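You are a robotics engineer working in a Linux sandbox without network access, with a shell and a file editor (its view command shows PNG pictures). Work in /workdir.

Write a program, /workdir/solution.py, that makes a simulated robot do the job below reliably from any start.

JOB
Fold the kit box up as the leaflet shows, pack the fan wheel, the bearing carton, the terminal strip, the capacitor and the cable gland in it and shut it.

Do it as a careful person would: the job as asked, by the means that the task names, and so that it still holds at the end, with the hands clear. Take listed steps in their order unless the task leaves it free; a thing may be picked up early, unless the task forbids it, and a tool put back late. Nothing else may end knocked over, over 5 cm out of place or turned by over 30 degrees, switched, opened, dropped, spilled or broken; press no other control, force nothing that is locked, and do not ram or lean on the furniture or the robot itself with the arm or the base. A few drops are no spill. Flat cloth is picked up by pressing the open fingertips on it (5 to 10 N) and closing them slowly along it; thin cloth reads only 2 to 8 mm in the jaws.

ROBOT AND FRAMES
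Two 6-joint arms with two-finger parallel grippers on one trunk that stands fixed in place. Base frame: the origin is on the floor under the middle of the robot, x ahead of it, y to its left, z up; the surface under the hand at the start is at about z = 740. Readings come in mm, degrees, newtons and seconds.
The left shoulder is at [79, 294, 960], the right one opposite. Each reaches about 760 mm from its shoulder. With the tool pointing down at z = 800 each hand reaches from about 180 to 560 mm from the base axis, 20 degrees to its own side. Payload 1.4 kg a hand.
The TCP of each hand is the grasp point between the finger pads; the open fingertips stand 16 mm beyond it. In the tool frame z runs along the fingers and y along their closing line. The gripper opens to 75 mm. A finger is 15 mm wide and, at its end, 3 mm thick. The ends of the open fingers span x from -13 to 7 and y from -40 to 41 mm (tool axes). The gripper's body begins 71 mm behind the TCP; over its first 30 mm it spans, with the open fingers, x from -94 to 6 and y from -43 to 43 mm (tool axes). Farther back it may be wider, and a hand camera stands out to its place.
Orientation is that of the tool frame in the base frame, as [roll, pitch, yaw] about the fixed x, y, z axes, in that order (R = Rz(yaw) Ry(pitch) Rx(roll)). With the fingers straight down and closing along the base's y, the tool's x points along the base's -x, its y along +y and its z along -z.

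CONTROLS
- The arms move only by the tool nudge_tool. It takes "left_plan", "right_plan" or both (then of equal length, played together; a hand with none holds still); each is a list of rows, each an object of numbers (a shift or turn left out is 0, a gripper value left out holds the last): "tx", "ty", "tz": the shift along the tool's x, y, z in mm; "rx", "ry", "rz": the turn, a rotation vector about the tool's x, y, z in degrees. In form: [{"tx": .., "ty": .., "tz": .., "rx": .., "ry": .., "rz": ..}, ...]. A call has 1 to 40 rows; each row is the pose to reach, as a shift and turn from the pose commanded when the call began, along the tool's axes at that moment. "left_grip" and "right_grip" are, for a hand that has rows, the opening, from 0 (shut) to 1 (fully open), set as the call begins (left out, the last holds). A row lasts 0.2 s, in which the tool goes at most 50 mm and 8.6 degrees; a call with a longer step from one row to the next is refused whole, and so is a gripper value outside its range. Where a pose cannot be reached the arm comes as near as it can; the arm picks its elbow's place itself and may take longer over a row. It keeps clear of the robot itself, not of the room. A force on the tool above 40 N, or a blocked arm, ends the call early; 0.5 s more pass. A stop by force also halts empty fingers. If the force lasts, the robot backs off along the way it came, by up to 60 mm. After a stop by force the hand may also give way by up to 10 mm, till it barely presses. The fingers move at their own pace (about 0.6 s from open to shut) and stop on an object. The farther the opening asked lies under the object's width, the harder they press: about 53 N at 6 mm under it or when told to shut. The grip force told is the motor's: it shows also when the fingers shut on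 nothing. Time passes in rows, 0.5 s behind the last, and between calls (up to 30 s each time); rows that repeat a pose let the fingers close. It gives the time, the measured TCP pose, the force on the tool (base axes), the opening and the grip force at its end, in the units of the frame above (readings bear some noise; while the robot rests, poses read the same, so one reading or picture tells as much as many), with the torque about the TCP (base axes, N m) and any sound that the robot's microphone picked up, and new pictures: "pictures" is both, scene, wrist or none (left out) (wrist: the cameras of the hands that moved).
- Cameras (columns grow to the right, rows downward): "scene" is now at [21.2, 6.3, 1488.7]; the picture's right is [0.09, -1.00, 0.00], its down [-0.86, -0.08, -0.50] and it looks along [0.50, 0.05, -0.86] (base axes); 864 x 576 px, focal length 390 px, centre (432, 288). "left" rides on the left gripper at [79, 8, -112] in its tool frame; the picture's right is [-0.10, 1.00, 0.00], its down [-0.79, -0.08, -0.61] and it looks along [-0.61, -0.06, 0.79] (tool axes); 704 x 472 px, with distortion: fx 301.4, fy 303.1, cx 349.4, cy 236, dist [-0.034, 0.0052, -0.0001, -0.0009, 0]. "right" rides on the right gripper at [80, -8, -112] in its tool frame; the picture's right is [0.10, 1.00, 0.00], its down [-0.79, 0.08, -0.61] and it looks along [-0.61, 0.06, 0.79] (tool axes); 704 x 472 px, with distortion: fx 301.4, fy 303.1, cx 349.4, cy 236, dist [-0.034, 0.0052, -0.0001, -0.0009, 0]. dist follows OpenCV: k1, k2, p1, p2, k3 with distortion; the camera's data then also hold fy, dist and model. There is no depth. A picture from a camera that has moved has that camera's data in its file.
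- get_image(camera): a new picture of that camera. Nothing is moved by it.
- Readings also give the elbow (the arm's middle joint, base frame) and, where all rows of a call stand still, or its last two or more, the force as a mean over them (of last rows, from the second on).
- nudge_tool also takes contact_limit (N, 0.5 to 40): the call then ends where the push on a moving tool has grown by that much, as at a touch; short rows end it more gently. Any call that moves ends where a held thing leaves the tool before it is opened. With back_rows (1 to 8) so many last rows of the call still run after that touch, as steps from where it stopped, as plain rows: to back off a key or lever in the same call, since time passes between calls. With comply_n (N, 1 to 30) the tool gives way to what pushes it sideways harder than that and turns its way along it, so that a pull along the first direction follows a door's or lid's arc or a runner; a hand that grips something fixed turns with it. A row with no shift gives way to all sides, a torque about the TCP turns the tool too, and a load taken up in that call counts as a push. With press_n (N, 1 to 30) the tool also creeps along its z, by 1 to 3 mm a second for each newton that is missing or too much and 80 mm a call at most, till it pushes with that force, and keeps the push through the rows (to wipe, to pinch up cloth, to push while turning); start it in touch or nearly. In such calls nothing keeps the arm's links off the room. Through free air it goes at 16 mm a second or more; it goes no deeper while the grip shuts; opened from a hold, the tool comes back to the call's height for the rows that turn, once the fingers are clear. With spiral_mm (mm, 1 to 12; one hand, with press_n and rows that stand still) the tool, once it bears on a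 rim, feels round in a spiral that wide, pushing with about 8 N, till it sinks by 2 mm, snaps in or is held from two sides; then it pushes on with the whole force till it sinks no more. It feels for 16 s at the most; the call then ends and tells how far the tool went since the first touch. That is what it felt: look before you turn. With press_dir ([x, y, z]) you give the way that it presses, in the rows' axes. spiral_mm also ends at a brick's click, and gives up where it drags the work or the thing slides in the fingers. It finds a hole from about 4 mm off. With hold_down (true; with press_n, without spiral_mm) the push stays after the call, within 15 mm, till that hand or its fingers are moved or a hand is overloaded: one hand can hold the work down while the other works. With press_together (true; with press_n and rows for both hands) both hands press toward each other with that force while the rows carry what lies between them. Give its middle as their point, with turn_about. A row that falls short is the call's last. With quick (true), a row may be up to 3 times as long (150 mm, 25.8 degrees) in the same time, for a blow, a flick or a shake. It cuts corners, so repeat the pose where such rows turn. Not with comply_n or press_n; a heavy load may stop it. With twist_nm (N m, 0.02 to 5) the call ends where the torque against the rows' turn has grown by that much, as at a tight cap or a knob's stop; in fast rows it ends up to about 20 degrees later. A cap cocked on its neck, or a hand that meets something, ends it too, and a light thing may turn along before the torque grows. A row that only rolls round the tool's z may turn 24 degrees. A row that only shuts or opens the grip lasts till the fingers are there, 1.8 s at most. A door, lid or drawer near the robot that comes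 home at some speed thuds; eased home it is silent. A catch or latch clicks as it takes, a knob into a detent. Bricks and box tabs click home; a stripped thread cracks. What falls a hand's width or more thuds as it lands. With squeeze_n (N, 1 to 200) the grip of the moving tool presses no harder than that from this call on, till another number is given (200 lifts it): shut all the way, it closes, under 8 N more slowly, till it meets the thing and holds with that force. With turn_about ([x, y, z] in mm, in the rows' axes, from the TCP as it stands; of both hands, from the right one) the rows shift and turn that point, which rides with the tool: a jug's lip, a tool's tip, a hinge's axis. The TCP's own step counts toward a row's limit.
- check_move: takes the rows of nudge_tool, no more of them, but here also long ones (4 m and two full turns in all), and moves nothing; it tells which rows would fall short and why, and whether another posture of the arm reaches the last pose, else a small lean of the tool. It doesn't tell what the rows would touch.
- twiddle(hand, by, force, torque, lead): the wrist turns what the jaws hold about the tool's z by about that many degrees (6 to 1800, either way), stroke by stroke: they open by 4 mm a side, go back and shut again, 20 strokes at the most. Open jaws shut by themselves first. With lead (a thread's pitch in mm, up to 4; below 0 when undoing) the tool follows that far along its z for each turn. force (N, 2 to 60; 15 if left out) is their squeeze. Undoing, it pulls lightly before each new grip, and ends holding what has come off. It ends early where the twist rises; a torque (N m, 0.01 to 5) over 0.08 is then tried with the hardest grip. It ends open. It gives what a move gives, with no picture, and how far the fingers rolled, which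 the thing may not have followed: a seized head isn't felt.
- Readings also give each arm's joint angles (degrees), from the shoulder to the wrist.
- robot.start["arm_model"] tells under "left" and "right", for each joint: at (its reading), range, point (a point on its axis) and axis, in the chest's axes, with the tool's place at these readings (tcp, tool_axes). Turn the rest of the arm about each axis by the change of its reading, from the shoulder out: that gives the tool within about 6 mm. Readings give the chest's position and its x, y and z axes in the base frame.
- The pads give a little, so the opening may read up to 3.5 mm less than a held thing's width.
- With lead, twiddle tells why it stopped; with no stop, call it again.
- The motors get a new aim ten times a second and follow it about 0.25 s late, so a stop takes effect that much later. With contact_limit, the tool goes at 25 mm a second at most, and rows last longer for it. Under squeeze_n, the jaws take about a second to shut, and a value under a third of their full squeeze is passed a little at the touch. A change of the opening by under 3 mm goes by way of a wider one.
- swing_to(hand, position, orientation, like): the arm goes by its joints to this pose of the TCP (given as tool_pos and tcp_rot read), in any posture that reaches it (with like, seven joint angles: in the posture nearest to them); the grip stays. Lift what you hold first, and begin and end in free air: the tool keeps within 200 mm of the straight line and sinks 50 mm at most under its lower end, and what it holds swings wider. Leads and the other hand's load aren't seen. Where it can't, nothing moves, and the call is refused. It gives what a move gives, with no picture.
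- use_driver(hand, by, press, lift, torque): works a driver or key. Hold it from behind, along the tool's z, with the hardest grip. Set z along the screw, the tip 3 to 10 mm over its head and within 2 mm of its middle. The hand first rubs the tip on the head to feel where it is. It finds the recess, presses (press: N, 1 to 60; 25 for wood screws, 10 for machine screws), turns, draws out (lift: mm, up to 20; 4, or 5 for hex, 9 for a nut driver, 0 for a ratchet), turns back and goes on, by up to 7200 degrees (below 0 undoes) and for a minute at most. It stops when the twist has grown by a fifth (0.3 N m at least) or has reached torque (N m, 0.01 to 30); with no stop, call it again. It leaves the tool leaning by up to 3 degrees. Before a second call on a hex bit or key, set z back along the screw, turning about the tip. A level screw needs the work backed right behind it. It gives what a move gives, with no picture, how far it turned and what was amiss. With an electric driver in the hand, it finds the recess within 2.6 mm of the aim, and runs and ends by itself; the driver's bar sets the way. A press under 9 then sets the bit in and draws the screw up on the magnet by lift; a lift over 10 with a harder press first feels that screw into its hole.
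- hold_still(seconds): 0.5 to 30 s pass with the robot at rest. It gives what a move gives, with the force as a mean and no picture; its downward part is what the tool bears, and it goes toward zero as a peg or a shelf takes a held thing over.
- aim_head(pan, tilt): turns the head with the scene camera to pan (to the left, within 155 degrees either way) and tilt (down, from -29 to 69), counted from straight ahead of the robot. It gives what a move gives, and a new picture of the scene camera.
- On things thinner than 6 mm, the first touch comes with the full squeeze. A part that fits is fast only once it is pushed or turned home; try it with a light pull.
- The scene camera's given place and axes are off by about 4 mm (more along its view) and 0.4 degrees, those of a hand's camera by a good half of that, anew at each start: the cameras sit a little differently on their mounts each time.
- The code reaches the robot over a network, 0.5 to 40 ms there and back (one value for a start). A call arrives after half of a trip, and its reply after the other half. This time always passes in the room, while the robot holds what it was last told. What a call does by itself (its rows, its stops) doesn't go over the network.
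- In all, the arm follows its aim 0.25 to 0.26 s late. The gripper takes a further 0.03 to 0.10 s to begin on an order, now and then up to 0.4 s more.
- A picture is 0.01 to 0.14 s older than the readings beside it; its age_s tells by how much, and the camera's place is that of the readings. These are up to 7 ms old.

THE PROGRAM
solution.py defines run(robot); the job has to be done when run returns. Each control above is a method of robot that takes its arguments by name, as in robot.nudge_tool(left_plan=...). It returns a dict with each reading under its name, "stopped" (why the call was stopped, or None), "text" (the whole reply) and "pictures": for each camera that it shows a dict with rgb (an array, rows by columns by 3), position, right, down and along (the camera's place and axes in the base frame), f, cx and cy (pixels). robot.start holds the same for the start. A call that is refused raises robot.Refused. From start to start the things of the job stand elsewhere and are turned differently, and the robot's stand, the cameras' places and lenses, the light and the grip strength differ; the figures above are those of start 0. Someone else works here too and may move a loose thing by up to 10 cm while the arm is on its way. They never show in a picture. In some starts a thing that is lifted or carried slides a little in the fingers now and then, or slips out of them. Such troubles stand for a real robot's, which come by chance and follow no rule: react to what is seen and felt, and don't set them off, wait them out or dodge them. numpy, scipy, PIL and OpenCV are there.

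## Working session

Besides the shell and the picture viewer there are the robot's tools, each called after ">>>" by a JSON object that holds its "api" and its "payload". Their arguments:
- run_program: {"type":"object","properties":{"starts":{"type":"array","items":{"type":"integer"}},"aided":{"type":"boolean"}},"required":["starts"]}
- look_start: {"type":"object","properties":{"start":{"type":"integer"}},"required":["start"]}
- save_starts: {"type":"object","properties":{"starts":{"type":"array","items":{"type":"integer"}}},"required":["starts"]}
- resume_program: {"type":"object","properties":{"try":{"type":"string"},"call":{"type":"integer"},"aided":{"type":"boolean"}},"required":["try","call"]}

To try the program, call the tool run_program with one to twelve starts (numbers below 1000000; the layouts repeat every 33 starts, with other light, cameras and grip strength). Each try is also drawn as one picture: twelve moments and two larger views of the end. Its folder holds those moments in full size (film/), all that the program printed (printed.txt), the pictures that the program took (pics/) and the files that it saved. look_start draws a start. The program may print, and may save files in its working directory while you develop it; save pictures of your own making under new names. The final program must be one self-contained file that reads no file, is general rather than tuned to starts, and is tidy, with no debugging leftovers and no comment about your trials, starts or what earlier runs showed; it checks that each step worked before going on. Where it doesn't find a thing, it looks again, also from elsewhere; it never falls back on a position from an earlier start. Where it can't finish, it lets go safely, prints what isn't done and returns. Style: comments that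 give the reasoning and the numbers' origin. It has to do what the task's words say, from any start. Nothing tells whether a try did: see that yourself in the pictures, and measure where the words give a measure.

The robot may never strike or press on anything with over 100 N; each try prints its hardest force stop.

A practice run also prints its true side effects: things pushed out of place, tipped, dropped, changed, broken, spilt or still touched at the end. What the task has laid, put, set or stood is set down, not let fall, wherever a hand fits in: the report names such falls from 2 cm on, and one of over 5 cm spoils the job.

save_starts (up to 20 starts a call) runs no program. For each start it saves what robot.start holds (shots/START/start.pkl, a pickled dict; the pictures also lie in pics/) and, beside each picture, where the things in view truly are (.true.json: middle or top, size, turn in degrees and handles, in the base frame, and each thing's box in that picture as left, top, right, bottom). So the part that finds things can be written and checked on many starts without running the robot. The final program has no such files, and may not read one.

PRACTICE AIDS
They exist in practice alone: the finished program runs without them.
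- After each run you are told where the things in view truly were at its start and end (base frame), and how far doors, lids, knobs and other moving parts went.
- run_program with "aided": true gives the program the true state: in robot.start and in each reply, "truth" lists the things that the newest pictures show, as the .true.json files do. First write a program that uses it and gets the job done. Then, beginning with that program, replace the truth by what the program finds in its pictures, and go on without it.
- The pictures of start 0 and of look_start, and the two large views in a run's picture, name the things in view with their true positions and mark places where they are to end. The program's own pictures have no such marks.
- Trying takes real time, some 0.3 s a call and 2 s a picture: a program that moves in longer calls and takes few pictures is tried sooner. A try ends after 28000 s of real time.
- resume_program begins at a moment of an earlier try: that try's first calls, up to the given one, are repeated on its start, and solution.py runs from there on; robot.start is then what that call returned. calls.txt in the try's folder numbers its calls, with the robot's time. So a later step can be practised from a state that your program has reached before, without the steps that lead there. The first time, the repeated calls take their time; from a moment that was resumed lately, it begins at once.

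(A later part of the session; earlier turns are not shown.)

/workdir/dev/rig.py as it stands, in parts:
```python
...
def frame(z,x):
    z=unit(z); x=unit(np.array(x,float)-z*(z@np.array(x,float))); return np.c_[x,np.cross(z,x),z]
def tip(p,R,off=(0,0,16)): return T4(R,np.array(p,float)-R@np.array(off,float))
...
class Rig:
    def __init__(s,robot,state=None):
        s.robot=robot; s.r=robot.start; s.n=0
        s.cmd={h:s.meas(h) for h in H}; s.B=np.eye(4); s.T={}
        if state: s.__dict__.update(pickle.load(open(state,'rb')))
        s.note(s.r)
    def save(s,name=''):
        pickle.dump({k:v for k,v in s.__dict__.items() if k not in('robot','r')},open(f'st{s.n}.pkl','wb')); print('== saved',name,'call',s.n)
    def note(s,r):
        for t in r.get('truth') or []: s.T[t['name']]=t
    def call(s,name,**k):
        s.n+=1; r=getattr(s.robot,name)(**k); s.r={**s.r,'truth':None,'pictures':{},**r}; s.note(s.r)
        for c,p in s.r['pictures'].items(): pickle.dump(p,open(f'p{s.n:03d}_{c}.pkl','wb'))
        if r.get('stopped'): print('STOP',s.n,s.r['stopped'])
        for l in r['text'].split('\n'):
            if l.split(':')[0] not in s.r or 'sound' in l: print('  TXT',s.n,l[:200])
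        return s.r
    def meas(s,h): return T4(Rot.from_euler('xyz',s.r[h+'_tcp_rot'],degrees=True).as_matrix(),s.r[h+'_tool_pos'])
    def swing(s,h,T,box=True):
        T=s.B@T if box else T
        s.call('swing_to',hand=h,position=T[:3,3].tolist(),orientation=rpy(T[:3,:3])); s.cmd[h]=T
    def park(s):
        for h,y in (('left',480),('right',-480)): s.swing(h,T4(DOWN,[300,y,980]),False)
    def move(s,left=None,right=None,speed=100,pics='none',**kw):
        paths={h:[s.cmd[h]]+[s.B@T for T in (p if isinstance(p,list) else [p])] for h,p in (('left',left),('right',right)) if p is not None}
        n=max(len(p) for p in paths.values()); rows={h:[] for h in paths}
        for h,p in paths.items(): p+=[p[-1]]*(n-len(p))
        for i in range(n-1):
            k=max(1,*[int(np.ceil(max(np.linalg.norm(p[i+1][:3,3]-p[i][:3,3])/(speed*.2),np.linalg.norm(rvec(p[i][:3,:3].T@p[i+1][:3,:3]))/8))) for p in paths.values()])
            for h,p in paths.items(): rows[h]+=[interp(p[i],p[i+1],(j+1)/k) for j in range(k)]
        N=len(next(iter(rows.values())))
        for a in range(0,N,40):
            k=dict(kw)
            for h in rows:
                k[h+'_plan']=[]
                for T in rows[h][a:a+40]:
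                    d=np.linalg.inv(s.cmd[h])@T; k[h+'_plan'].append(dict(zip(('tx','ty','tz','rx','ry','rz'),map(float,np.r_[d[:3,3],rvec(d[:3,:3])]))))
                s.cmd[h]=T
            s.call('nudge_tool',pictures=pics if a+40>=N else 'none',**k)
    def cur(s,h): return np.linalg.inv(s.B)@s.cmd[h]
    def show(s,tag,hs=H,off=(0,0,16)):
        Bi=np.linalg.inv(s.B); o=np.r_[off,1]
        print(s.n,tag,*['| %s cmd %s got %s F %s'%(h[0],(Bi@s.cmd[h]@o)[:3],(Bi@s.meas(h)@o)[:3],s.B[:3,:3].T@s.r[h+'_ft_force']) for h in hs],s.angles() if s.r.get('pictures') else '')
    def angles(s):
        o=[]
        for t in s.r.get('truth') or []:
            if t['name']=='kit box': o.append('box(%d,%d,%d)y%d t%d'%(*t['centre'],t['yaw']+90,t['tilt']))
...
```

```bash
cd /workdir && python3 - <<'E'
s=open('dev/rig.py').read()
s=s.replace("""            s.call('nudge_tool',pictures=pics if a+40>=N else 'none',**k)
""","""            s.call('nudge_tool',pictures=pics if a+40>=N else 'none',**k)
            if s.r['stopped']:
                for h in rows: s.cmd[h]=s.meas(h)
                return False
        return True
    def press(s,h,u,v,R,depth=25,z0=3,off=(0,0,16),**k):
        s.move(**{h:tip([u,v,z0+9],R,off)},**k); s.move(**{h:tip([u,v,z0-depth],R,off)},speed=30)
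""")
open('dev/rig.py','w').write(s)
E
cat > solution.py <<'E'
import sys; sys.path.insert(0,'/workdir/dev')
from rig import *
def run(robot):
    g=Rig(robot,'/workdir/runs/008_start3/st19.pkl')
    RL=g.cur('left')[:3,:3]
    g.move(left=tip([0,50,-45],RL),speed=30); g.show('hold')
    for th,pre in ((0,25),(8,35),(-8,35),(0,50)):
        RR=frame([0,np.tan(np.radians(th)),-1],[-1,0,0]); o=(0,3*np.sign(RR[1,1]),16)
        g.move(right=[tip([0,-175,20],RR,o)],right_grip=0)
        g.move(right=[tip([0,-165,-4],RR,o),tip([0,-150,-3],RR,o),tip([0,-152+pre,-4],RR,o)],speed=40); g.show('pre %d %d'%(th,pre),['right'],o)
        for z in (14,28):
            g.move(right=tip([0,-152+pre,z],RR,o),pics='scene',speed=100); g.show('up',['right'],o)
        if g.T['kit box right side']['now']>5: break
        g.move(right=[tip([0,-175,30],RR,o)])
    g.save()
E
```

```text
(no output)
```

>>> {"api": "resume_program", "payload": {"try": "008_start3", "call": 19, "aided": true}}

```text
start 3: the program ran to its end; ended at 43 s after 20 calls; force stops 0; side effects: kit box is still touched; kit box right side is still touched; picture: runs/014_start3/film.png
truly, at the start (base frame, mm): kit box middle [462.0, 6.0, 741.0], turned -89.0 degrees; fan wheel middle [411.0, -340.0, 749.0], turned -49.0 degrees; kit box inside top [463.0, 6.0, 743.0], turned -89.0 degrees; bearing carton middle [491.0, 304.0, 748.0], turned -169.0 degrees; terminal strip middle [527.0, 231.0, 751.0], turned -17.0 degrees; capacitor middle [379.0, 235.0, 749.0], turned 110.0 degrees; cable gland middle [660.0, -314.0, 751.0], turned -69.0 degrees; kit box right front ear middle [372.0, -129.0, 741.0], turned to -0.0 degrees (shut 90.0, open 0.0); kit box inner wall middle [321.0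, 4.0, 741.0], turned to -0.0 degrees (shut 90.0, open 0.0); kit box wall top middle [347.0, 4.0, 741.0], turned to -0.0 degrees (shut 90.0, open 0.0); kit box front wall middle [372.0, 5.0, 741.0], turned to -0.0 degrees (shut 90.0, open 0.0); kit box right side middle [464.0, -128.0, 741.0], turned to 0.0 degrees (shut 90.0, open 0.0); kit box right back ear middle [553.0, -126.0, 741.0], turned to 0.0 degrees (shut 90.0, open 0.0); kit box left front ear middle [368.0, 139.0, 741.0], turned to -0.0 degrees (shut 90.0, open 0.0); kit box back wall middle [551.0, 8.0, 741.0], turned to -0.0 degrees (shut 90.0, open 0.0); kit box left side middle [459.0, 140.0, 741.0], turned to 0.0 degrees (shut 90.0, open 0.0)
truly, at the end (base frame, mm): kit box middle [462.0, 6.0, 741.0], turned -89.0 degrees; fan wheel middle [411.0, -340.0, 749.0], turned -49.0 degrees; kit box inside top [464.0, 6.0, 743.0], turned -89.0 degrees; terminal strip middle [527.0, 231.0, 751.0], turned -17.0 degrees; capacitor middle [379.0, 235.0, 749.0], turned 110.0 degrees; cable gland middle [660.0, -314.0, 751.0], turned -69.0 degrees; kit box right side middle [465.0, -127.0, 748.0], turned to 16.2 degrees (shut 90.0, open 0.0); kit box left side middle [460.0, 140.0, 741.0], turned to 0.0 degrees (shut 90.0, open 0.0); kit box right back ear middle [553.0, -125.0, 748.0], turned to 0.0 degrees (shut 90.0, open 0.0); kit box right front ear middle [373.0, -129.0, 748.0], turned to 0.0 degrees (shut 90.0, open 0.0); kit box back wall middle [551.0, 8.0, 741.0], turned to 0.0 degrees (shut 90.0, open 0.0); kit box front wall middle [373.0, 4.0, 742.0], turned to 0.0 degrees (shut 90.0, open 0.0); kit box left back ear middle [548.0, 142.0, 741.0], turned to 0.0 degrees (shut 90.0, open 0.0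); kit box left front ear middle [368.0, 138.0, 742.0], turned to 0.0 degrees (shut 90.0, open 0.0); kit box wall top middle [347.0, 4.0, 742.0], turned to -0.0 degrees (shut 90.0, open 0.0); kit box inner wall middle [322.0, 3.0, 742.0], turned to -0.0 degrees (shut 90.0, open 0.0)
truly, parts that move: kit box right front ear turns from 90 (shut) to 0 (open) degrees: -0 at the start, -0 to -0 on the way, 0 at the end; kit box inner wall turns from 90 (shut) to 0 (open) degrees: -0 at the start, -0 to -0 on the way, -0 at the end; kit box wall top turns from 90 (shut) to 0 (open) degrees: -0 at the start, -0 to -0 on the way, -0 at the end; kit box front wall turns from 90 (shut) to 0 (open) degrees: -0 at the start, -0 to -0 on the way, 0 at the end; kit box right side turns from 90 (shut) to 0 (open) degrees: 0 at the start, 0 to 16.2 on the way, 16.2 at the end; kit box right back ear turns from 90 (shut) to 0 (open) degrees: 0 at the start, 0 to 0 on the way, 0 at the end; kit box left front ear turns from 90 (shut) to 0 (open) degrees: -0 at the start, -0 to -0 on the way, 0 at the end; kit box back wall turns from 90 (shut) to 0 (open) degrees: -0 at the start, -0 to -0 on the way, 0 at the end
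20 hold | l cmd [  0.  50. -45.] got [ 0.3 47.3  2.9] F [-4.5  4.  19.4] | r cmd [   0. -175.   -4.] got [   0.2 -173.8   -0.3] F [-0.1  0.2 -0.7] 
22 pre 0 25 | r cmd [   0. -127.   -4.] got [   1.6 -150.9    0.1] F [-0.7 -5.6  1. ] 
23 up | r cmd [   0. -127.   14.] got [   0.9 -151.4    4.9] F [-0.8 -4.2 -1.8] box(462,6,741)y1 t0 rs=5
24 up | r cmd [   0. -127.   28.] got [  -0.6 -132.    23.7] F [-0.9  0.1  1.3] box(462,6,741)y1 t0
27 pre 8 35 | r cmd [   0. -117.   -4.] got [   1.2 -150.2    0.5] F [-1.1 -7.5  3. ] 
28 up | r cmd [   0. -117.   14.] got [   1.7 -149.9    5. ] F [ 0.4 -5.8 -0.7] box(462,6,741)y1 t0 rs=4
29 up | r cmd [   0. -117.   28.] got [  -3.7 -121.4   23.4] F [ 0.1  0.4 -0.3] box(462,6,741)y1 t0
32 pre -8 35 | r cmd [   0. -117.   -4.] got [   0.3 -151.2    0.3] F [-2.6 -7.2  0.6] 
33 up | r cmd [   0. -117.   14.] got [  -0.1 -151.1    5.9] F [ 1.5 -6.8 -0.9] box(462,6,741)y1 t0 rs=5
34 up | r cmd [   0. -117.   28.] got [   0.8 -122.6   24.5] F [-0.9 -1.4  0.9] box(462,6,741)y1 t0
37 pre 0 50 | r cmd [   0. -102.   -4.] got [   0.5 -150.    -0.1] F [-1.  -9.1  1.3] 
38 up | r cmd [   0. -102.   14.] got [   0.7 -149.7    4.2] F [ 1.3 -8.5 -0.7] box(462,6,741)y1 t0 rs=4
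39 up | r cmd [   0. -102.   28.] got [   0.7 -148.    13.4] F [-0.  -7.4 -1.8] box(462,6,741)y1 t0 rs=16
== saved  call 39
```

```bash
cd /workdir && cat > solution.py <<'E'
import sys; sys.path.insert(0,'/workdir/dev')
from rig import *
def run(robot):
    g=Rig(robot,'/workdir/runs/014_start3/st39.pkl')
    RR=g.cur('right')[:3,:3]; o=(0,3*np.sign(RR[1,1]),16)
    for v,z in ((-112,36),(-122,38),(-125,30)):
        g.move(right=tip([0,v,z],RR,o),pics='scene',speed=50); g.show('up',['right'],o)
    RR=frame([0,np.tan(np.radians(30)),-1],[-1,0,0])
    g.move(right=tip([0,-160,20],RR,o),pics='both'); g.show('free',['right'],o)
    for v,z in ((-110,20),(-95,22),(-85,20),(-78,12)):
        g.move(right=[tip([0,-120,15],RR,o),tip([0,v,z],RR,o)],pics='scene',speed=50); g.show('push',['right'],o)
        g.move(right=[tip([0,-120,30],RR,o),tip([0,-150,20],RR,o)],pics='scene'); g.show('free',['right'],o)
        g.save()
    g.call('hold_still',seconds=20); g.call('get_image',camera='scene'); g.show('later')
E
```

```text
(no output)
```

>>> {"api": "resume_program", "payload": {"try": "014_start3", "call": 20, "aided": true}}

```text
start 3: the program ran to its end; ended at 58 s after 14 calls; force stops 0; side effects: kit box is still touched; picture: runs/015_start3/film.png
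truly, at the start (base frame, mm): kit box middle [462.0, 6.0, 741.0], turned -89.0 degrees; fan wheel middle [411.0, -340.0, 749.0], turned -49.0 degrees; kit box inside top [463.0, 6.0, 743.0], turned -89.0 degrees; bearing carton middle [491.0, 304.0, 748.0], turned -169.0 degrees; terminal strip middle [527.0, 231.0, 751.0], turned -17.0 degrees; capacitor middle [379.0, 235.0, 749.0], turned 110.0 degrees; cable gland middle [660.0, -314.0, 751.0], turned -69.0 degrees; kit box right front ear middle [372.0, -129.0, 741.0], turned to -0.0 degrees (shut 90.0, open 0.0); kit box inner wall middle [321.0, 4.0, 741.0], turned to -0.0 degrees (shut 90.0, open 0.0); kit box wall top middle [347.0, 4.0, 741.0], turned to -0.0 degrees (shut 90.0, open 0.0); kit box front wall middle [372.0, 5.0, 741.0], turned to -0.0 degrees (shut 90.0, open 0.0); kit box right side middle [464.0, -128.0, 741.0], turned to 0.0 degrees (shut 90.0, open 0.0); kit box right back ear middle [553.0, -126.0, 741.0], turned to 0.0 degrees (shut 90.0, open 0.0); kit box left front ear middle [368.0, 139.0, 741.0], turned to -0.0 degrees (shut 90.0, open 0.0); kit box back wall middle [551.0, 8.0, 741.0], turned to -0.0 degrees (shut 90.0, open 0.0); kit box left side middle [459.0, 140.0, 741.0], turned to 0.0 degrees (shut 90.0, open 0.0)
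truly, at the end (base frame, mm): kit box middle [463.0, 14.0, 741.0], turned -90.0 degrees; fan wheel middle [411.0, -340.0, 749.0], turned -49.0 degrees; kit box inside top [464.0, 14.0, 743.0], turned -90.0 degrees; bearing carton middle [491.0, 304.0, 748.0], turned -169.0 degrees; terminal strip middle [527.0, 231.0, 751.0], turned -17.0 degrees; capacitor middle [379.0, 235.0, 749.0], turned 110.0 degrees; cable gland middle [660.0, -314.0, 751.0], turned -69.0 degrees; kit box right side middle [463.0, -120.0, 742.0], turned to 0.0 degrees (shut 90.0, open 0.0); kit box left side middle [462.0, 148.0, 742.0], turned to 0.0 degrees (shut 90.0, open 0.0); kit box right back ear middle [551.0, -120.0, 742.0], turned to 0.0 degrees (shut 90.0, open 0.0); kit box back wall middle [552.0, 14.0, 741.0], turned to 0.0 degrees (shut 90.0, open 0.0); kit box right front ear middle [371.0, -120.0, 742.0], turned to 0.0 degrees (shut 90.0, open 0.0); kit box front wall middle [373.0, 14.0, 742.0], turned to 0.0 degrees (shut 90.0, open 0.0); kit box left back ear middle [551.0, 148.0, 742.0], turned to 0.0 degrees (shut 90.0, open 0.0); kit box wall top middle [347.0, 14.0, 742.0], turned to -0.0 degrees (shut 90.0, open 0.0); kit box left front ear middle [370.0, 148.0, 742.0], turned to 0.0 degrees (shut 90.0, open 0.0)
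truly, parts that move: kit box right front ear turns from 90 (shut) to 0 (open) degrees: -0 at the start, -0 to -0 on the way, 0 at the end; kit box inner wall turns from 90 (shut) to 0 (open) degrees: -0 at the start, -0 to -0 on the way, -0 at the end; kit box wall top turns from 90 (shut) to 0 (open) degrees: -0 at the start, -0 to -0 on the way, -0 at the end; kit box front wall turns from 90 (shut) to 0 (open) degrees: -0 at the start, -0 to -0 on the way, 0 at the end; kit box right side turns from 90 (shut) to 0 (open) degrees: 0 at the start, 0 to 0 on the way, 0 at the end; kit box right back ear turns from 90 (shut) to 0 (open) degrees: 0 at the start, 0 to 0 on the way, 0 at the end; kit box left front ear turns from 90 (shut) to 0 (open) degrees: -0 at the start, -0 to -0 on the way, 0 at the end; kit box back wall turns from 90 (shut) to 0 (open) degrees: -0 at the start, -0 to -0 on the way, 0 at the end
40 up | r cmd [   0. -112.   36.] got [   0.2 -183.     1.3] F [-2.1  2.2  1.5] box(462,6,741)y1 t0
41 up | r cmd [   0. -122.   38.] got [   0.8 -187.7    1.1] F [-1.2  0.5  1.7] box(462,6,741)y1 t0
42 up | r cmd [   0. -125.   30.] got [   1.  -187.3    0.6] F [-2.   0.   3.4] box(462,6,741)y1 t0
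STOP 43 stopped in row 4 (right hand): the arm was blocked; the commanded pose is now the measured one
43 free | r cmd [  11.7 -194.1   23.2] got [  11.7 -194.1   23.2] F [ 2.5 -1.2 -2.4] box(462,6,741)y1 t0
44 push | r cmd [   0. -110.   20.] got [  -5.2 -113.8    5.9] F [-0.2 -1.1 -0.2] box(462,13,741)y0 t0
45 free | r cmd [   0. -150.   20.] got [   1.2 -153.2   12.3] F [0.7 0.2 0.2] box(462,13,741)y0 t0
== saved  call 45
46 push | r cmd [  0. -95.  22.] got [ -4.3 -99.8  11.9] F [-0.5 -0.4 -0.3] box(462,13,741)y0 t0
47 free | r cmd [   0. -150.   20.] got [   0.6 -151.3   11.2] F [ 0.5  0.7 -0.2] box(462,13,741)y0 t0
== saved  call 47
48 push | r cmd [  0. -85.  20.] got [ -2.1 -88.2  12.6] F [-1.  -0.2  0.1] box(462,13,741)y0 t0
49 free | r cmd [   0. -150.   20.] got [  -1.  -152.6   10.4] F [-0.  -0.2 -0.1] box(462,13,741)y0 t0
== saved  call 49
50 push | r cmd [  0. -78.  12.] got [ -1.9 -80.9   4.7] F [-1.8 -1.3  2.5] box(462,14,741)y0 t0
51 free | r cmd [   0. -150.   20.] got [   1.2 -152.    12.1] F [ 0.4 -0.7 -1.1] box(463,14,741)y0 t0
== saved  call 51
53 later | l cmd [  0.  50. -45.] got [ 0.2 47.3  5.8] F [-0.1  0.5  0.4] | r cmd [   0.  -152.6   18.5] got [   0.4 -154.9    9.9] F [0.2 0.5 0. ] box(463,14,741)y0 t0
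```

```bash
cd /workdir && head -3 runs/014_start3/calls.txt; tail -2 runs/014_start3/calls.txt
```

```text
1 0.9 s swing_to
2 2.4 s swing_to
3 3.4 s aim_head
38 42.5 s nudge_tool
39 43.2 s nudge_tool
```

```bash
cd /workdir && cat > solution.py <<'E'
import sys; sys.path.insert(0,'/workdir/dev')
from rig import *
def run(robot):
    g=Rig(robot,'/workdir/runs/014_start3/st39.pkl')
    RR=g.cur('right')[:3,:3]; o=(0,3*np.sign(RR[1,1]),16)
    for v,z in ((-112,36),(-122,38),(-125,30)):
        g.move(right=tip([0,v,z],RR,o),pics='scene',speed=50); g.show('up',['right'],o)
    RR=frame([0,np.tan(np.radians(30)),-1],[-1,0,0])
    g.move(right=tip([0,-160,20],RR,o),pics='both'); g.show('free',['right'],o)
    for v,z in ((-110,20),(-95,22),(-85,20),(-78,12)):
        g.move(right=[tip([0,-120,15],RR,o),tip([0,v,z],RR,o)],pics='scene',speed=50); g.show('push',['right'],o)
        g.move(right=[tip([0,-120,30],RR,o),tip([0,-150,20],RR,o)],pics='scene'); g.show('free',['right'],o)
        g.save()
    g.call('hold_still',seconds=20); g.call('get_image',camera='scene'); g.show('later')
E
```

```text
(no output)
```

>>> {"api": "resume_program", "payload": {"try": "014_start3", "call": 39, "aided": true}}

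```text
start 3: the program ran to its end; ended at 81 s after 14 calls; force stops 0; side effects: kit box is still touched; picture: runs/016_start3/film.png
truly, at the start (base frame, mm): kit box middle [462.0, 6.0, 741.0], turned -89.0 degrees; fan wheel middle [411.0, -340.0, 749.0], turned -49.0 degrees; kit box inside top [463.0, 6.0, 743.0], turned -89.0 degrees; bearing carton middle [491.0, 304.0, 748.0], turned -169.0 degrees; terminal strip middle [527.0, 231.0, 751.0], turned -17.0 degrees; capacitor middle [379.0, 235.0, 749.0], turned 110.0 degrees; cable gland middle [660.0, -314.0, 751.0], turned -69.0 degrees; kit box right front ear middle [372.0, -129.0, 741.0], turned to -0.0 degrees (shut 90.0, open 0.0); kit box inner wall middle [321.0, 4.0, 741.0], turned to -0.0 degrees (shut 90.0, open 0.0); kit box wall top middle [347.0, 4.0, 741.0], turned to -0.0 degrees (shut 90.0, open 0.0); kit box front wall middle [372.0, 5.0, 741.0], turned to -0.0 degrees (shut 90.0, open 0.0); kit box right side middle [464.0, -128.0, 741.0], turned to 0.0 degrees (shut 90.0, open 0.0); kit box right back ear middle [553.0, -126.0, 741.0], turned to 0.0 degrees (shut 90.0, open 0.0); kit box left front ear middle [368.0, 139.0, 741.0], turned to -0.0 degrees (shut 90.0, open 0.0); kit box back wall middle [551.0, 8.0, 741.0], turned to -0.0 degrees (shut 90.0, open 0.0); kit box left side middle [459.0, 140.0, 741.0], turned to 0.0 degrees (shut 90.0, open 0.0)
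truly, at the end (base frame, mm): kit box middle [463.0, 5.0, 741.0], turned -89.0 degrees; fan wheel middle [411.0, -340.0, 749.0], turned -49.0 degrees; kit box inside top [465.0, 6.0, 743.0], turned -89.0 degrees; bearing carton middle [491.0, 304.0, 748.0], turned -169.0 degrees; terminal strip middle [527.0, 231.0, 751.0], turned -17.0 degrees; capacitor middle [379.0, 235.0, 749.0], turned 110.0 degrees; cable gland middle [660.0, -314.0, 751.0], turned -69.0 degrees; kit box right side middle [466.0, -129.0, 742.0], turned to 1.3 degrees (shut 90.0, open 0.0); kit box left side middle [460.0, 140.0, 741.0], turned to 0.1 degrees (shut 90.0, open 0.0); kit box right back ear middle [554.0, -127.0, 742.0], turned to 0.0 degrees (shut 90.0, open 0.0); kit box right front ear middle [374.0, -130.0, 742.0], turned to 0.0 degrees (shut 90.0, open 0.0); kit box back wall middle [552.0, 7.0, 741.0], turned to 0.0 degrees (shut 90.0, open 0.0); kit box front wall middle [374.0, 4.0, 741.0], turned to 0.0 degrees (shut 90.0, open 0.0); kit box left back ear middle [549.0, 141.0, 742.0], turned to 0.0 degrees (shut 90.0, open 0.0); kit box left front ear middle [368.0, 138.0, 742.0], turned to 0.0 degrees (shut 90.0, open 0.0); kit box wall top middle [348.0, 3.0, 742.0], turned to -0.0 degrees (shut 90.0, open 0.0)
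truly, parts that move: kit box right front ear turns from 90 (shut) to 0 (open) degrees: -0 at the start, -0 to -0 on the way, 0 at the end; kit box inner wall turns from 90 (shut) to 0 (open) degrees: -0 at the start, -0 to -0 on the way, -0 at the end; kit box wall top turns from 90 (shut) to 0 (open) degrees: -0 at the start, -0 to -0 on the way, -0 at the end; kit box front wall turns from 90 (shut) to 0 (open) degrees: -0 at the start, -0 to -0 on the way, 0 at the end; kit box right side turns from 90 (shut) to 0 (open) degrees: 0 at the start, 0 to 16.2 on the way, 1.3 at the end; kit box right back ear turns from 90 (shut) to 0 (open) degrees: 0 at the start, 0 to 0 on the way, 0 at the end; kit box left front ear turns from 90 (shut) to 0 (open) degrees: -0 at the start, -0 to -0 on the way, 0 at the end; kit box back wall turns from 90 (shut) to 0 (open) degrees: -0 at the start, -0 to -0 on the way, 0 at the end
40 up | r cmd [   0. -112.   36.] got [   1.1 -117.1   35.7] F [1.  0.5 0.5] box(462,6,741)y1 t0 rs=1
41 up | r cmd [   0. -122.   38.] got [  -0.8 -123.4   34.7] F [ 1.2  1.6 -0.3] box(462,6,741)y1 t0 rs=1
42 up | r cmd [   0. -125.   30.] got [   0.2 -126.5   28.2] F [ 0.2 -0.6 -0.4] box(462,6,741)y1 t0 rs=1
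43 free | r cmd [   0. -160.   20.] got [  -0.3 -161.1   20.6] F [-1.6 -0.5  1.5] box(462,6,741)y1 t0 rs=1
44 push | r cmd [   0. -110.   20.] got [  -1.4 -111.    20.8] F [ 0.4 -0.4 -0.1] box(462,6,741)y1 t0 rs=1
45 free | r cmd [   0. -150.   20.] got [   1.1 -149.6   20.6] F [-0.1 -0.4 -0.6] box(462,6,741)y1 t0 rs=1
== saved  call 45
46 push | r cmd [  0. -95.  22.] got [ -1.6 -96.   21.8] F [-2.3 -0.8  2. ] box(462,6,741)y1 t0 rs=1
47 free | r cmd [   0. -150.   20.] got [   2.6 -149.6   19.8] F [-0.3 -0.2  1.2] box(462,6,741)y1 t0 rs=1
== saved  call 47
48 push | r cmd [  0. -85.  20.] got [ -1.4 -86.7  22.4] F [-0.1  0.   0.7] box(462,6,741)y1 t0 rs=1
49 free | r cmd [   0. -150.   20.] got [   0.9 -150.4   20.5] F [0.3 0.9 0.8] box(462,6,741)y1 t0 rs=1
== saved  call 49
50 push | r cmd [  0. -78.  12.] got [ -1.2 -79.2  14.7] F [-3.  -0.8  0.2] box(462,6,741)y1 t0 rs=1
51 free | r cmd [   0. -150.   20.] got [   1.2 -151.    19.3] F [-0.  -0.6  0.4] box(462,6,741)y1 t0 rs=1
== saved  call 51
53 later | l cmd [  0.  50. -45.] got [ 1.4 46.6  2.8] F [-3.1  3.3 19.8] | r cmd [   0.  -152.6   18.5] got [   0.9 -153.6   17.9] F [-0.8 -0.2 -0.4] box(463,5,741)y1 t0 rs=1
```

```bash
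cd /workdir && python3 - <<'E'
s=open('dev/rig.py').read()
s=s.replace("""        if state: s.__dict__.update(pickle.load(open(state,'rb')))
""","""        if state: s.__dict__.update(pickle.load(open(state,'rb')))
        elif s.r['clock']>0:
            import glob
            key=s.key(); f=sorted(glob.glob(f'/workdir/runs/*/states/{key}.pkl'))[-1]; s.__dict__.update(pickle.load(open(f,'rb')))
""").replace("""        if r.get('stopped')""","""        if r.get('stopped')""").replace("""    def note(s,r):""","""    def key(s): return '%.1f_%d_%d'%(s.r['clock'],s.r['left_tool_pos'][0]/3*0,0)
    def keep(s):
        os.makedirs('states',exist_ok=True); pickle.dump({k:v for k,v in s.__dict__.items() if k not in('robot','r')},open(f'states/{s.key()}.pkl','wb'))
    def note(s,r):""").replace("s.cmd[h]=T\n    def park","s.cmd[h]=T; s.keep()\n    def park").replace("                return False\n        return True","                s.keep(); return False\n        s.keep(); return True")
open('dev/rig.py','w').write(s)
E
cat > solution.py <<'E'
import sys; sys.path.insert(0,'/workdir/dev')
from rig import *
def run(robot):
    g=Rig(robot,'/workdir/runs/014_start3/st39.pkl')
    RR=g.cur('right')[:3,:3]; o=(0,3*np.sign(RR[1,1]),16)
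    for v,z in ((-92,28),(-88,32),(-88,36),(-95,38)):
        g.move(right=tip([0,v,z],RR,o),pics='scene',speed=50); g.show('up',['right'],o)
    RR=frame([0,np.tan(np.radians(30)),-1],[-1,0,0])
    g.move(right=tip([0,-165,30],RR,o),pics='both'); g.show('free',['right'],o)
    for v,z in ((-110,20),(-95,22),(-85,20),(-75,10)):
        g.move(right=[tip([0,-150,10],RR,o),tip([0,-120,20],RR,o),tip([0,v,z],RR,o)],pics='scene',speed=50); g.show('push',['right'],o)
        g.move(right=[tip([0,-120,30],RR,o),tip([0,-150,20],RR,o)],pics='scene'); g.show('free',['right'],o)
    g.call('hold_still',seconds=20); g.call('get_image',camera='scene'); g.show('later')
E
```

```text
(no output)
```

>>> {"api": "resume_program", "payload": {"try": "014_start3", "call": 39, "aided": true}}

```text
start 3: the program ran to its end; ended at 83 s after 15 calls; force stops 0; side effects: kit box is still touched; picture: runs/017_start3/film.png
truly, at the start (base frame, mm): kit box middle [462.0, 6.0, 741.0], turned -89.0 degrees; fan wheel middle [411.0, -340.0, 749.0], turned -49.0 degrees; kit box inside top [463.0, 6.0, 743.0], turned -89.0 degrees; bearing carton middle [491.0, 304.0, 748.0], turned -169.0 degrees; terminal strip middle [527.0, 231.0, 751.0], turned -17.0 degrees; capacitor middle [379.0, 235.0, 749.0], turned 110.0 degrees; cable gland middle [660.0, -314.0, 751.0], turned -69.0 degrees; kit box right front ear middle [372.0, -129.0, 741.0], turned to -0.0 degrees (shut 90.0, open 0.0); kit box inner wall middle [321.0, 4.0, 741.0], turned to -0.0 degrees (shut 90.0, open 0.0); kit box wall top middle [347.0, 4.0, 741.0], turned to -0.0 degrees (shut 90.0, open 0.0); kit box front wall middle [372.0, 5.0, 741.0], turned to -0.0 degrees (shut 90.0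, open 0.0); kit box right side middle [464.0, -128.0, 741.0], turned to 0.0 degrees (shut 90.0, open 0.0); kit box right back ear middle [553.0, -126.0, 741.0], turned to 0.0 degrees (shut 90.0, open 0.0); kit box left front ear middle [368.0, 139.0, 741.0], turned to -0.0 degrees (shut 90.0, open 0.0); kit box back wall middle [551.0, 8.0, 741.0], turned to -0.0 degrees (shut 90.0, open 0.0); kit box left side middle [459.0, 140.0, 741.0], turned to 0.0 degrees (shut 90.0, open 0.0)
truly, at the end (base frame, mm): kit box middle [463.0, 6.0, 741.0], turned -89.0 degrees; fan wheel middle [411.0, -340.0, 749.0], turned -49.0 degrees; kit box inside top [465.0, 6.0, 743.0], turned -89.0 degrees; bearing carton middle [491.0, 304.0, 748.0], turned -169.0 degrees; terminal strip middle [527.0, 231.0, 751.0], turned -17.0 degrees; capacitor middle [379.0, 235.0, 749.0], turned 110.0 degrees; cable gland middle [660.0, -314.0, 751.0], turned -69.0 degrees; kit box right side middle [466.0, -128.0, 747.0], turned to 15.0 degrees (shut 90.0, open 0.0); kit box left side middle [460.0, 140.0, 741.0], turned to 0.1 degrees (shut 90.0, open 0.0); kit box right back ear middle [554.0, -126.0, 747.0], turned to 0.0 degrees (shut 90.0, open 0.0); kit box right front ear middle [374.0, -129.0, 747.0], turned to 0.0 degrees (shut 90.0, open 0.0); kit box back wall middle [552.0, 8.0, 741.0], turned to 0.0 degrees (shut 90.0, open 0.0); kit box front wall middle [374.0, 4.0, 741.0], turned to 0.0 degrees (shut 90.0, open 0.0); kit box left back ear middle [549.0, 141.0, 742.0], turned to 0.0 degrees (shut 90.0, open 0.0); kit box left front ear middle [368.0, 138.0, 742.0], turned to 0.0 degrees (shut 90.0, open 0.0); kit box wall top middle [348.0, 3.0, 742.0], turned to -0.0 degrees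 (shut 90.0, open 0.0)
truly, parts that move: kit box right front ear turns from 90 (shut) to 0 (open) degrees: -0 at the start, -0 to -0 on the way, 0 at the end; kit box inner wall turns from 90 (shut) to 0 (open) degrees: -0 at the start, -0 to -0 on the way, -0 at the end; kit box wall top turns from 90 (shut) to 0 (open) degrees: -0 at the start, -0 to -0 on the way, -0 at the end; kit box front wall turns from 90 (shut) to 0 (open) degrees: -0 at the start, -0 to -0 on the way, 0 at the end; kit box right side turns from 90 (shut) to 0 (open) degrees: 0 at the start, 0 to 46.7 on the way, 15 at the end; kit box right back ear turns from 90 (shut) to 0 (open) degrees: 0 at the start, 0 to 0 on the way, 0 at the end; kit box left front ear turns from 90 (shut) to 0 (open) degrees: -0 at the start, -0 to -0 on the way, 0 at the end; kit box back wall turns from 90 (shut) to 0 (open) degrees: -0 at the start, -0 to -0 on the way, 0 at the end
40 up | r cmd [  0. -92.  28.] got [   0.4 -142.7   24.1] F [-1.4 -9.4  1.1] box(462,6,741)y1 t0 rs=31
41 up | r cmd [ -0. -88.  32.] got [   0.4 -138.4   30.8] F [ 1.5 -7.8  2.2] box(462,6,741)y1 t0 rs=42
42 up | r cmd [ -0. -88.  36.] got [   0.8 -136.7   32.9] F [ 1.8 -7.7  1.8] box(462,6,741)y1 t0 rs=45
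43 up | r cmd [ -0. -95.  38.] got [   0.9 -136.6   33.6] F [ 2.1 -4.3  0.4] box(462,6,741)y1 t0 rs=46
44 free | r cmd [  -0. -165.   30.] got [  -1.5 -165.6   26.4] F [ 0.3 -0.6 -0.5] box(462,6,741)y1 t0 rs=20
45 push | r cmd [   0. -110.   20.] got [  -0.3 -147.8    9.6] F [ -0.9 -10.    2.2] box(462,6,741)y1 t0 rs=15
46 free | r cmd [   0. -150.   20.] got [  -0.7 -151.7   20. ] F [-0.2 -0.2  0. ] box(462,6,741)y1 t0 rs=20
47 push | r cmd [  0. -95.  22.] got [   2.4 -147.4    9.7] F [ -1.5 -12.4   4.3] box(462,6,741)y1 t0 rs=11
48 free | r cmd [   0. -150.   20.] got [   1.1 -150.5   21.2] F [-0.2  0.6 -0.5] box(462,6,741)y1 t0 rs=21
49 push | r cmd [  0. -85.  20.] got [ -0.5 -86.7  21.8] F [-0.  -0.9  0.7] box(462,6,741)y1 t0 rs=15
50 free | r cmd [   0. -150.   20.] got [   0.2 -150.3   18.4] F [-1.2  0.7 -0.3] box(462,6,741)y1 t0 rs=15
51 push | r cmd [ -0. -75.  10.] got [ -0.7 -75.1  11. ] F [-0.7 -0.1 -0.3] box(462,6,741)y1 t0 rs=15
52 free | r cmd [   0. -150.   20.] got [   1.7 -150.8   19.4] F [ 0.2 -0.6  0. ] box(463,6,741)y1 t0 rs=15
54 later | l cmd [  0.  50. -45.] got [ 1.2 46.8  2.8] F [-3.7  2.6 18.9] | r cmd [   0.  -152.6   18.5] got [   1.2 -153.7   17.7] F [-0.9  0.4  0. ] box(463,6,741)y1 t0 rs=15
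```

```bash
cd /workdir && cat > solution.py <<'E'
import sys; sys.path.insert(0,'/workdir/dev')
from rig import *
def run(robot):
    g=Rig(robot)
    RR=frame([0,np.tan(np.radians(40)),-1],[-1,0,0]); o=(0,3*np.sign(RR[1,1]),16)
    def arc(a,r=36): a=np.radians(a); return tip([0,-111.5-r*np.cos(a),1.5+r*np.sin(a)],RR,o)
    g.move(right=[tip([0,-170,10],RR,o)]); g.move(right=[tip([0,-165,0],RR,o),tip([0,-147,0],RR,o)],speed=40)
    a0=10
    for a in (80,110,135,160,185):
        g.move(right=[arc(x) for x in np.linspace(a0,a,7)],pics='scene',speed=60); g.show('push',['right'],o)
        a0=a-70
        g.move(right=[arc(x) for x in np.linspace(a,a0,5)],pics='scene'); g.show('free',['right'],o)
    g.call('hold_still',seconds=20); g.call('get_image',camera='scene'); g.show('later')
E
```

```text
(no output)
```

>>> {"api": "resume_program", "payload": {"try": "017_start3", "call": 44, "aided": true}}

```text
start 3: the program ran to its end; ended at 88 s after 14 calls; force stops 0; side effects: kit box is still touched; kit box right side is still touched; picture: runs/018_start3/film.png
truly, at the start (base frame, mm): kit box middle [462.0, 6.0, 741.0], turned -89.0 degrees; fan wheel middle [411.0, -340.0, 749.0], turned -49.0 degrees; kit box inside top [463.0, 6.0, 743.0], turned -89.0 degrees; bearing carton middle [491.0, 304.0, 748.0], turned -169.0 degrees; terminal strip middle [527.0, 231.0, 751.0], turned -17.0 degrees; capacitor middle [379.0, 235.0, 749.0], turned 110.0 degrees; cable gland middle [660.0, -314.0, 751.0], turned -69.0 degrees; kit box right front ear middle [372.0, -129.0, 741.0], turned to -0.0 degrees (shut 90.0, open 0.0); kit box inner wall middle [321.0, 4.0, 741.0], turned to -0.0 degrees (shut 90.0, open 0.0); kit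 box wall top middle [347.0, 4.0, 741.0], turned to -0.0 degrees (shut 90.0, open 0.0); kit box front wall middle [372.0, 5.0, 741.0], turned to -0.0 degrees (shut 90.0, open 0.0); kit box right side middle [464.0, -128.0, 741.0], turned to 0.0 degrees (shut 90.0, open 0.0); kit box right back ear middle [553.0, -126.0, 741.0], turned to 0.0 degrees (shut 90.0, open 0.0); kit box left front ear middle [368.0, 139.0, 741.0], turned to -0.0 degrees (shut 90.0, open 0.0); kit box back wall middle [551.0, 8.0, 741.0], turned to -0.0 degrees (shut 90.0, open 0.0); kit box left side middle [459.0, 140.0, 741.0], turned to 0.0 degrees (shut 90.0, open 0.0)
truly, at the end (base frame, mm): kit box middle [463.0, 6.0, 741.0], turned -89.0 degrees; fan wheel middle [411.0, -340.0, 749.0], turned -49.0 degrees; kit box inside top [465.0, 6.0, 743.0], turned -89.0 degrees; bearing carton middle [491.0, 304.0, 748.0], turned -169.0 degrees; terminal strip middle [527.0, 231.0, 751.0], turned -17.0 degrees; capacitor middle [379.0, 235.0, 749.0], turned 110.0 degrees; kit box right side middle [466.0, -114.0, 762.0], turned to 66.8 degrees (shut 90.0, open 0.0); kit box left side middle [460.0, 140.0, 742.0], turned to 0.1 degrees (shut 90.0, open 0.0); kit box right back ear middle [555.0, -112.0, 762.0], turned to 0.0 degrees (shut 90.0, open 0.0); kit box right front ear middle [374.0, -116.0, 762.0], turned to 0.0 degrees (shut 90.0, open 0.0); kit box back wall middle [552.0, 8.0, 741.0], turned to 0.0 degrees (shut 90.0, open 0.0); kit box front wall middle [374.0, 4.0, 742.0], turned to 0.0 degrees (shut 90.0, open 0.0); kit box left back ear middle [549.0, 142.0, 742.0], turned to 0.0 degrees (shut 90.0, open 0.0); kit box left front ear middle [368.0, 138.0, 742.0], turned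 to 0.0 degrees (shut 90.0, open 0.0); kit box wall top middle [348.0, 4.0, 742.0], turned to -0.0 degrees (shut 90.0, open 0.0); kit box inner wall middle [323.0, 3.0, 742.0], turned to -0.0 degrees (shut 90.0, open 0.0)
truly, parts that move: kit box right front ear turns from 90 (shut) to 0 (open) degrees: -0 at the start, -0 to -0 on the way, 0 at the end; kit box inner wall turns from 90 (shut) to 0 (open) degrees: -0 at the start, -0 to -0 on the way, -0 at the end; kit box wall top turns from 90 (shut) to 0 (open) degrees: -0 at the start, -0 to -0 on the way, -0 at the end; kit box front wall turns from 90 (shut) to 0 (open) degrees: -0 at the start, -0 to -0 on the way, 0 at the end; kit box right side turns from 90 (shut) to 0 (open) degrees: 0 at the start, 0 to 70 on the way, 66.8 at the end; kit box right back ear turns from 90 (shut) to 0 (open) degrees: 0 at the start, 0 to 0 on the way, 0 at the end; kit box left front ear turns from 90 (shut) to 0 (open) degrees: -0 at the start, -0 to -0 on the way, 0 at the end; kit box back wall turns from 90 (shut) to 0 (open) degrees: -0 at the start, -0 to -0 on the way, 0 at the end
47 push | r cmd [  -0.  -117.8   37. ] got [  -1.1 -136.9   25.6] F [ 0.4 -5.4  1. ] box(462,6,741)y1 t0 rs=43
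48 free | r cmd [  -0.  -147.     7.8] got [   1.1 -148.5    8.2] F [-0.5 -0.3  0.3] box(462,6,741)y1 t0 rs=21
49 push | r cmd [  0.  -99.2  35.3] got [  -1.3 -123.1   24.7] F [ 0.6 -5.   1.3] box(462,6,741)y1 t0 rs=59
50 free | r cmd [  -0.  -139.1   24.6] got [   0.4 -142.8   22.8] F [ 0.9 -0.7 -1.4] box(462,6,741)y1 t0 rs=38
51 push | r cmd [  0. -86.  27.] got [   2.2 -113.2   18.9] F [-0.5 -6.9  2.8] box(462,6,741)y1 t0 rs=70
52 free | r cmd [   0.  -126.7   34.1] got [  -0.5 -131.7   23.6] F [-0.2 -0.6 -0.1] box(463,6,741)y1 t0 rs=51
53 push | r cmd [  0.  -77.7  13.8] got [   3.2 -108.1    5.5] F [ 0.7 -6.3  1.9] box(463,6,741)y1 t0 rs=69
54 free | r cmd [   0.  -111.5   37.5] got [  -0.9 -119.3   21. ] F [-1.1  0.  -1. ] box(463,6,741)y1 t0 rs=62
55 push | r cmd [ -0.  -75.6  -1.6] got [   4.2 -106.2    1.4] F [-2.  -9.   5.7] box(463,6,741)y1 t0 rs=69
56 free | r cmd [  0.  -96.3  34.1] got [   1.4 -112.4   12.9] F [ 2.3 -2.  -2.4] box(463,6,741)y1 t0 rs=66
58 later | l cmd [  0.  50. -45.] got [ 1.4 47.4  2.9] F [-3.8  3.1 19.4] | r cmd [  0.  -98.6  32.2] got [   1.5 -115.    11.5] F [ 1.6 -2.7 -4. ] box(463,6,741)y1 t0 rs=66
```

```bash
cd /workdir && cat > solution.py <<'E'
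import sys; sys.path.insert(0,'/workdir/dev')
from rig import *
def run(robot):
    g=Rig(robot)
    g.move(right=tip([0,-190,40],g.cur('right')[:3,:3]))
    def pin(a,r=20):
        a=np.radians(a); d=np.array([0,-np.cos(a),np.sin(a)]); return tip(np.array([0,-111.5+3,1.5+2])+r*d,frame(-d,[-1,0,0]))
    def sh(t):
        M=np.linalg.inv(g.B)@g.meas('right'); g.show(t+' tool %.0f w %.1f tq %.2f'%(np.degrees(np.arctan2(-M[2,2],M[1,2])),g.r['right_grip_width'],g.r['right_wrist_torque'][0]),['right'])
    g.move(right=pin(48,70),right_grip=.4); g.move(right=pin(48,20),speed=50)
    g.move(right=[pin(48)]*3,right_grip=0,pics='both'); sh('pinch')
    g.move(left=[tip([0,50,60],g.cur('left')[:3,:3]),tip([0,260,120],g.cur('left')[:3,:3])])
    a0=48
    for a,wait in ((90,0),(90,20),(110,0),(125,0)):
        g.move(right=[pin(x) for x in np.linspace(a0,a,6)],pics='scene'); sh('bent')
        if wait: g.call('hold_still',seconds=wait)
        a0=a-22
        g.move(right=[pin(x) for x in np.linspace(a,a0,3)]); 
        g.move(right=[pin(a0)]*3,right_grip=.4,pics='scene'); sh('free')
        g.move(right=[pin(a0)]*3,right_grip=0)
    g.move(right=[pin(a0)]*3,right_grip=.4); g.move(right=pin(a0,90),pics='both')
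    g.call('hold_still',seconds=30); g.call('get_image',camera='scene'); g.show('later')
E
```

```text
(no output)
```

>>> {"api": "resume_program", "payload": {"try": "018_start3", "call": 50, "aided": true}}

```text
start 3: the program ran to its end; ended at 145 s after 26 calls; force stops 0; side effects: none; picture: runs/019_start3/film.png
truly, at the start (base frame, mm): kit box middle [462.0, 6.0, 741.0], turned -89.0 degrees; fan wheel middle [411.0, -340.0, 749.0], turned -49.0 degrees; kit box inside top [463.0, 6.0, 743.0], turned -89.0 degrees; bearing carton middle [491.0, 304.0, 748.0], turned -169.0 degrees; terminal strip middle [527.0, 231.0, 751.0], turned -17.0 degrees; capacitor middle [379.0, 235.0, 749.0], turned 110.0 degrees; cable gland middle [660.0, -314.0, 751.0], turned -69.0 degrees; kit box right front ear middle [372.0, -129.0, 741.0], turned to -0.0 degrees (shut 90.0, open 0.0); kit box inner wall middle [321.0, 4.0, 741.0], turned to -0.0 degrees (shut 90.0, open 0.0); kit box wall top middle [347.0, 4.0, 741.0], turned to -0.0 degrees (shut 90.0, open 0.0); kit box front wall middle [372.0, 5.0, 741.0], turned to -0.0 degrees (shut 90.0, open 0.0); kit box right side middle [464.0, -128.0, 741.0], turned to 0.0 degrees (shut 90.0, open 0.0); kit box right back ear middle [553.0, -126.0, 741.0], turned to 0.0 degrees (shut 90.0, open 0.0); kit box left front ear middle [368.0, 139.0, 741.0], turned to -0.0 degrees (shut 90.0, open 0.0); kit box back wall middle [551.0, 8.0, 741.0], turned to -0.0 degrees (shut 90.0, open 0.0); kit box left side middle [459.0, 140.0, 741.0], turned to 0.0 degrees (shut 90.0, open 0.0)
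truly, at the end (base frame, mm): kit box middle [463.0, 6.0, 741.0], turned -89.0 degrees; fan wheel middle [411.0, -340.0, 749.0], turned -49.0 degrees; kit box inside top [464.0, 6.0, 743.0], turned -89.0 degrees; bearing carton middle [491.0, 304.0, 748.0], turned -169.0 degrees; terminal strip middle [527.0, 231.0, 751.0], turned -17.0 degrees; capacitor middle [379.0, 235.0, 749.0], turned 110.0 degrees; cable gland middle [660.0, -314.0, 751.0], turned -69.0 degrees; kit box right side middle [465.0, -127.0, 750.0], turned to 20.7 degrees (shut 90.0, open 0.0); kit box right front ear middle [374.0, -128.0, 749.0], turned to 0.0 degrees (shut 90.0, open 0.0); kit box right back ear middle [554.0, -125.0, 749.0], turned to 0.0 degrees (shut 90.0, open 0.0); kit box front wall middle [373.0, 4.0, 742.0], turned to 0.0 degrees (shut 90.0, open 0.0); kit box back wall middle [552.0, 8.0, 742.0], turned to 0.0 degrees (shut 90.0, open 0.0); kit box left side middle [460.0, 140.0, 742.0], turned to 0.1 degrees (shut 90.0, open 0.0); kit box wall top middle [347.0, 4.0, 742.0], turned to -0.0 degrees (shut 90.0, open 0.0); kit box left back ear middle [548.0, 142.0, 742.0], turned to 0.0 degrees (shut 90.0, open 0.0); kit box inner wall middle [322.0, 3.0, 742.0], turned to -0.0 degrees (shut 90.0, open 0.0)
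truly, parts that move: kit box right front ear turns from 90 (shut) to 0 (open) degrees: -0 at the start, -0 to -0 on the way, 0 at the end; kit box inner wall turns from 90 (shut) to 0 (open) degrees: -0 at the start, -0 to -0 on the way, -0 at the end; kit box wall top turns from 90 (shut) to 0 (open) degrees: -0 at the start, -0 to -0 on the way, -0 at the end; kit box front wall turns from 90 (shut) to 0 (open) degrees: -0 at the start, -0 to -0 on the way, 0 at the end; kit box right side turns from 90 (shut) to 0 (open) degrees: 0 at the start, 0 to 59.1 on the way, 20.7 at the end; kit box right back ear turns from 90 (shut) to 0 (open) degrees: 0 at the start, 0 to 0 on the way, 0 at the end; kit box left front ear turns from 90 (shut) to 0 (open) degrees: -0 at the start, -0 to -0 on the way, 0 at the end; kit box back wall turns from 90 (shut) to 0 (open) degrees: -0 at the start, -0 to -0 on the way, 0 at the end
54 pinch tool 49 w 0.4 tq -0.04 | r cmd [  -0.  -121.9   18.4] got [   0.8 -125.9   21.4] F [0.9 0.3 0. ] box(463,6,741)y1 t0 rs=20
56 bent tool 90 w 0.4 tq -0.02 | r cmd [   0.  -108.5   23.5] got [   0.8 -109.5   26.1] F [-1.5 -1.4 -0.1] box(463,6,741)y1 t0 rs=20
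58 free tool 68 w 30.1 tq 0.00 | r cmd [   0. -116.   22.] got [  -1.3 -116.    19. ] F [1.7 0.4 0.3] box(463,6,741)y1 t0 rs=20
60 bent tool 90 w 0.1 tq 0.03 | r cmd [   0.  -108.5   23.5] got [   0.9 -108.9   25.6] F [-2.7 -1.1  0. ] box(463,6,741)y1 t0 rs=20
63 free tool 68 w 30.3 tq 0.01 | r cmd [   0. -116.   22.] got [  -2.  -116.8   19. ] F [ 1.4 -0.1  0.4] box(463,6,741)y1 t0 rs=20
65 bent tool 110 w 0.0 tq 0.03 | r cmd [   0.  -101.7   22.3] got [   0.9 -103.3   24.7] F [-1.5 -1.1  1. ] box(463,6,741)y1 t0 rs=20
67 free tool 88 w 29.9 tq -0.04 | r cmd [   0.  -109.2   23.5] got [  -1.9 -109.8   20.4] F [0.2 0.5 0.7] box(463,6,741)y1 t0 rs=20
69 bent tool 110 w 0.0 tq 0.01 | r cmd [  0.  -97.   19.9] got [  -1.4 -101.8   24.5] F [-1.2 -0.1  0.2] box(463,6,741)y1 t0 rs=20
71 free tool 89 w 30.1 tq 0.00 | r cmd [   0. -104.   23.] got [  -1.4 -110.4   21.1] F [ 0.3  0.1 -0.5] box(463,6,741)y1 t0 rs=20
76 later | l cmd [  0. 260. 120.] got [ -0.5 260.6 116.6] F [ 0.3 -0.3  0.8] | r cmd [  0.  -88.3  91.2] got [  -2.  -112.2   90.5] F [0.3 0.4 0.1] box(463,6,741)y1 t0 rs=20
```

```bash
cd /workdir && cat > solution.py <<'E'
import sys; sys.path.insert(0,'/workdir/dev')
from rig import *
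def run(robot):
    g=Rig(robot); R=g.cur('right')[:3,:3]
    g.move(right=[tip([0,-125,10],R),tip([0,-150,4],R),tip([0,-190,4],R)],speed=40,pics='both'); g.show('clear',['right'])
    a=g.T['kit box right side']['now']
    def pin(a,r=20):
        a=np.radians(a); d=np.array([0,-np.cos(a),np.sin(a)]); return tip(np.array([0,-111.5+3,1.5+1])+r*d,frame(-d,[-1,0,0]))
    def sh(t):
        M=np.linalg.inv(g.B)@g.meas('right'); g.show(t+' tool %.0f w %.1f tq %.2f'%(np.degrees(np.arctan2(-M[2,2],M[1,2])),g.r['right_grip_width'],g.r['right_wrist_torque'][0]),['right'])
    R=pin(45)[:3,:3]; o=(0,-20*np.sign(R[1,1]),16)
    g.move(right=tip([0,-190,30],R)); g.move(right=tip([0,-170,6],R,o),right_grip=40/75)
    g.move(right=tip([0,-140,4],R,o),speed=40,pics='both'); sh('under')
    g.move(right=[pin(45)]*3,right_grip=0,pics='both'); sh('pinch')
    g.move(left=[tip([0,50,60],g.cur('left')[:3,:3]),tip([0,260,120],g.cur('left')[:3,:3])])
    a0=45
    for a,wait in ((90,0),(90,20),(110,0)):
        g.move(right=[pin(x) for x in np.linspace(a0,a,6)],pics='scene'); sh('bent')
        if wait: g.call('hold_still',seconds=wait)
        a0=a-35
        g.move(right=[pin(x) for x in np.linspace(a,a0,3)]); sh('back')
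        g.move(right=[pin(a0)]*3,right_grip=.7,pics='both'); sh('free')
        g.move(right=[pin(a0)]*3,right_grip=0)
    g.move(right=[pin(a0)]*3,right_grip=.7); g.move(right=pin(a0,90),pics='both')
    g.call('hold_still',seconds=30); g.call('get_image',camera='scene'); g.show('later')
E
```

```text
(no output)
```

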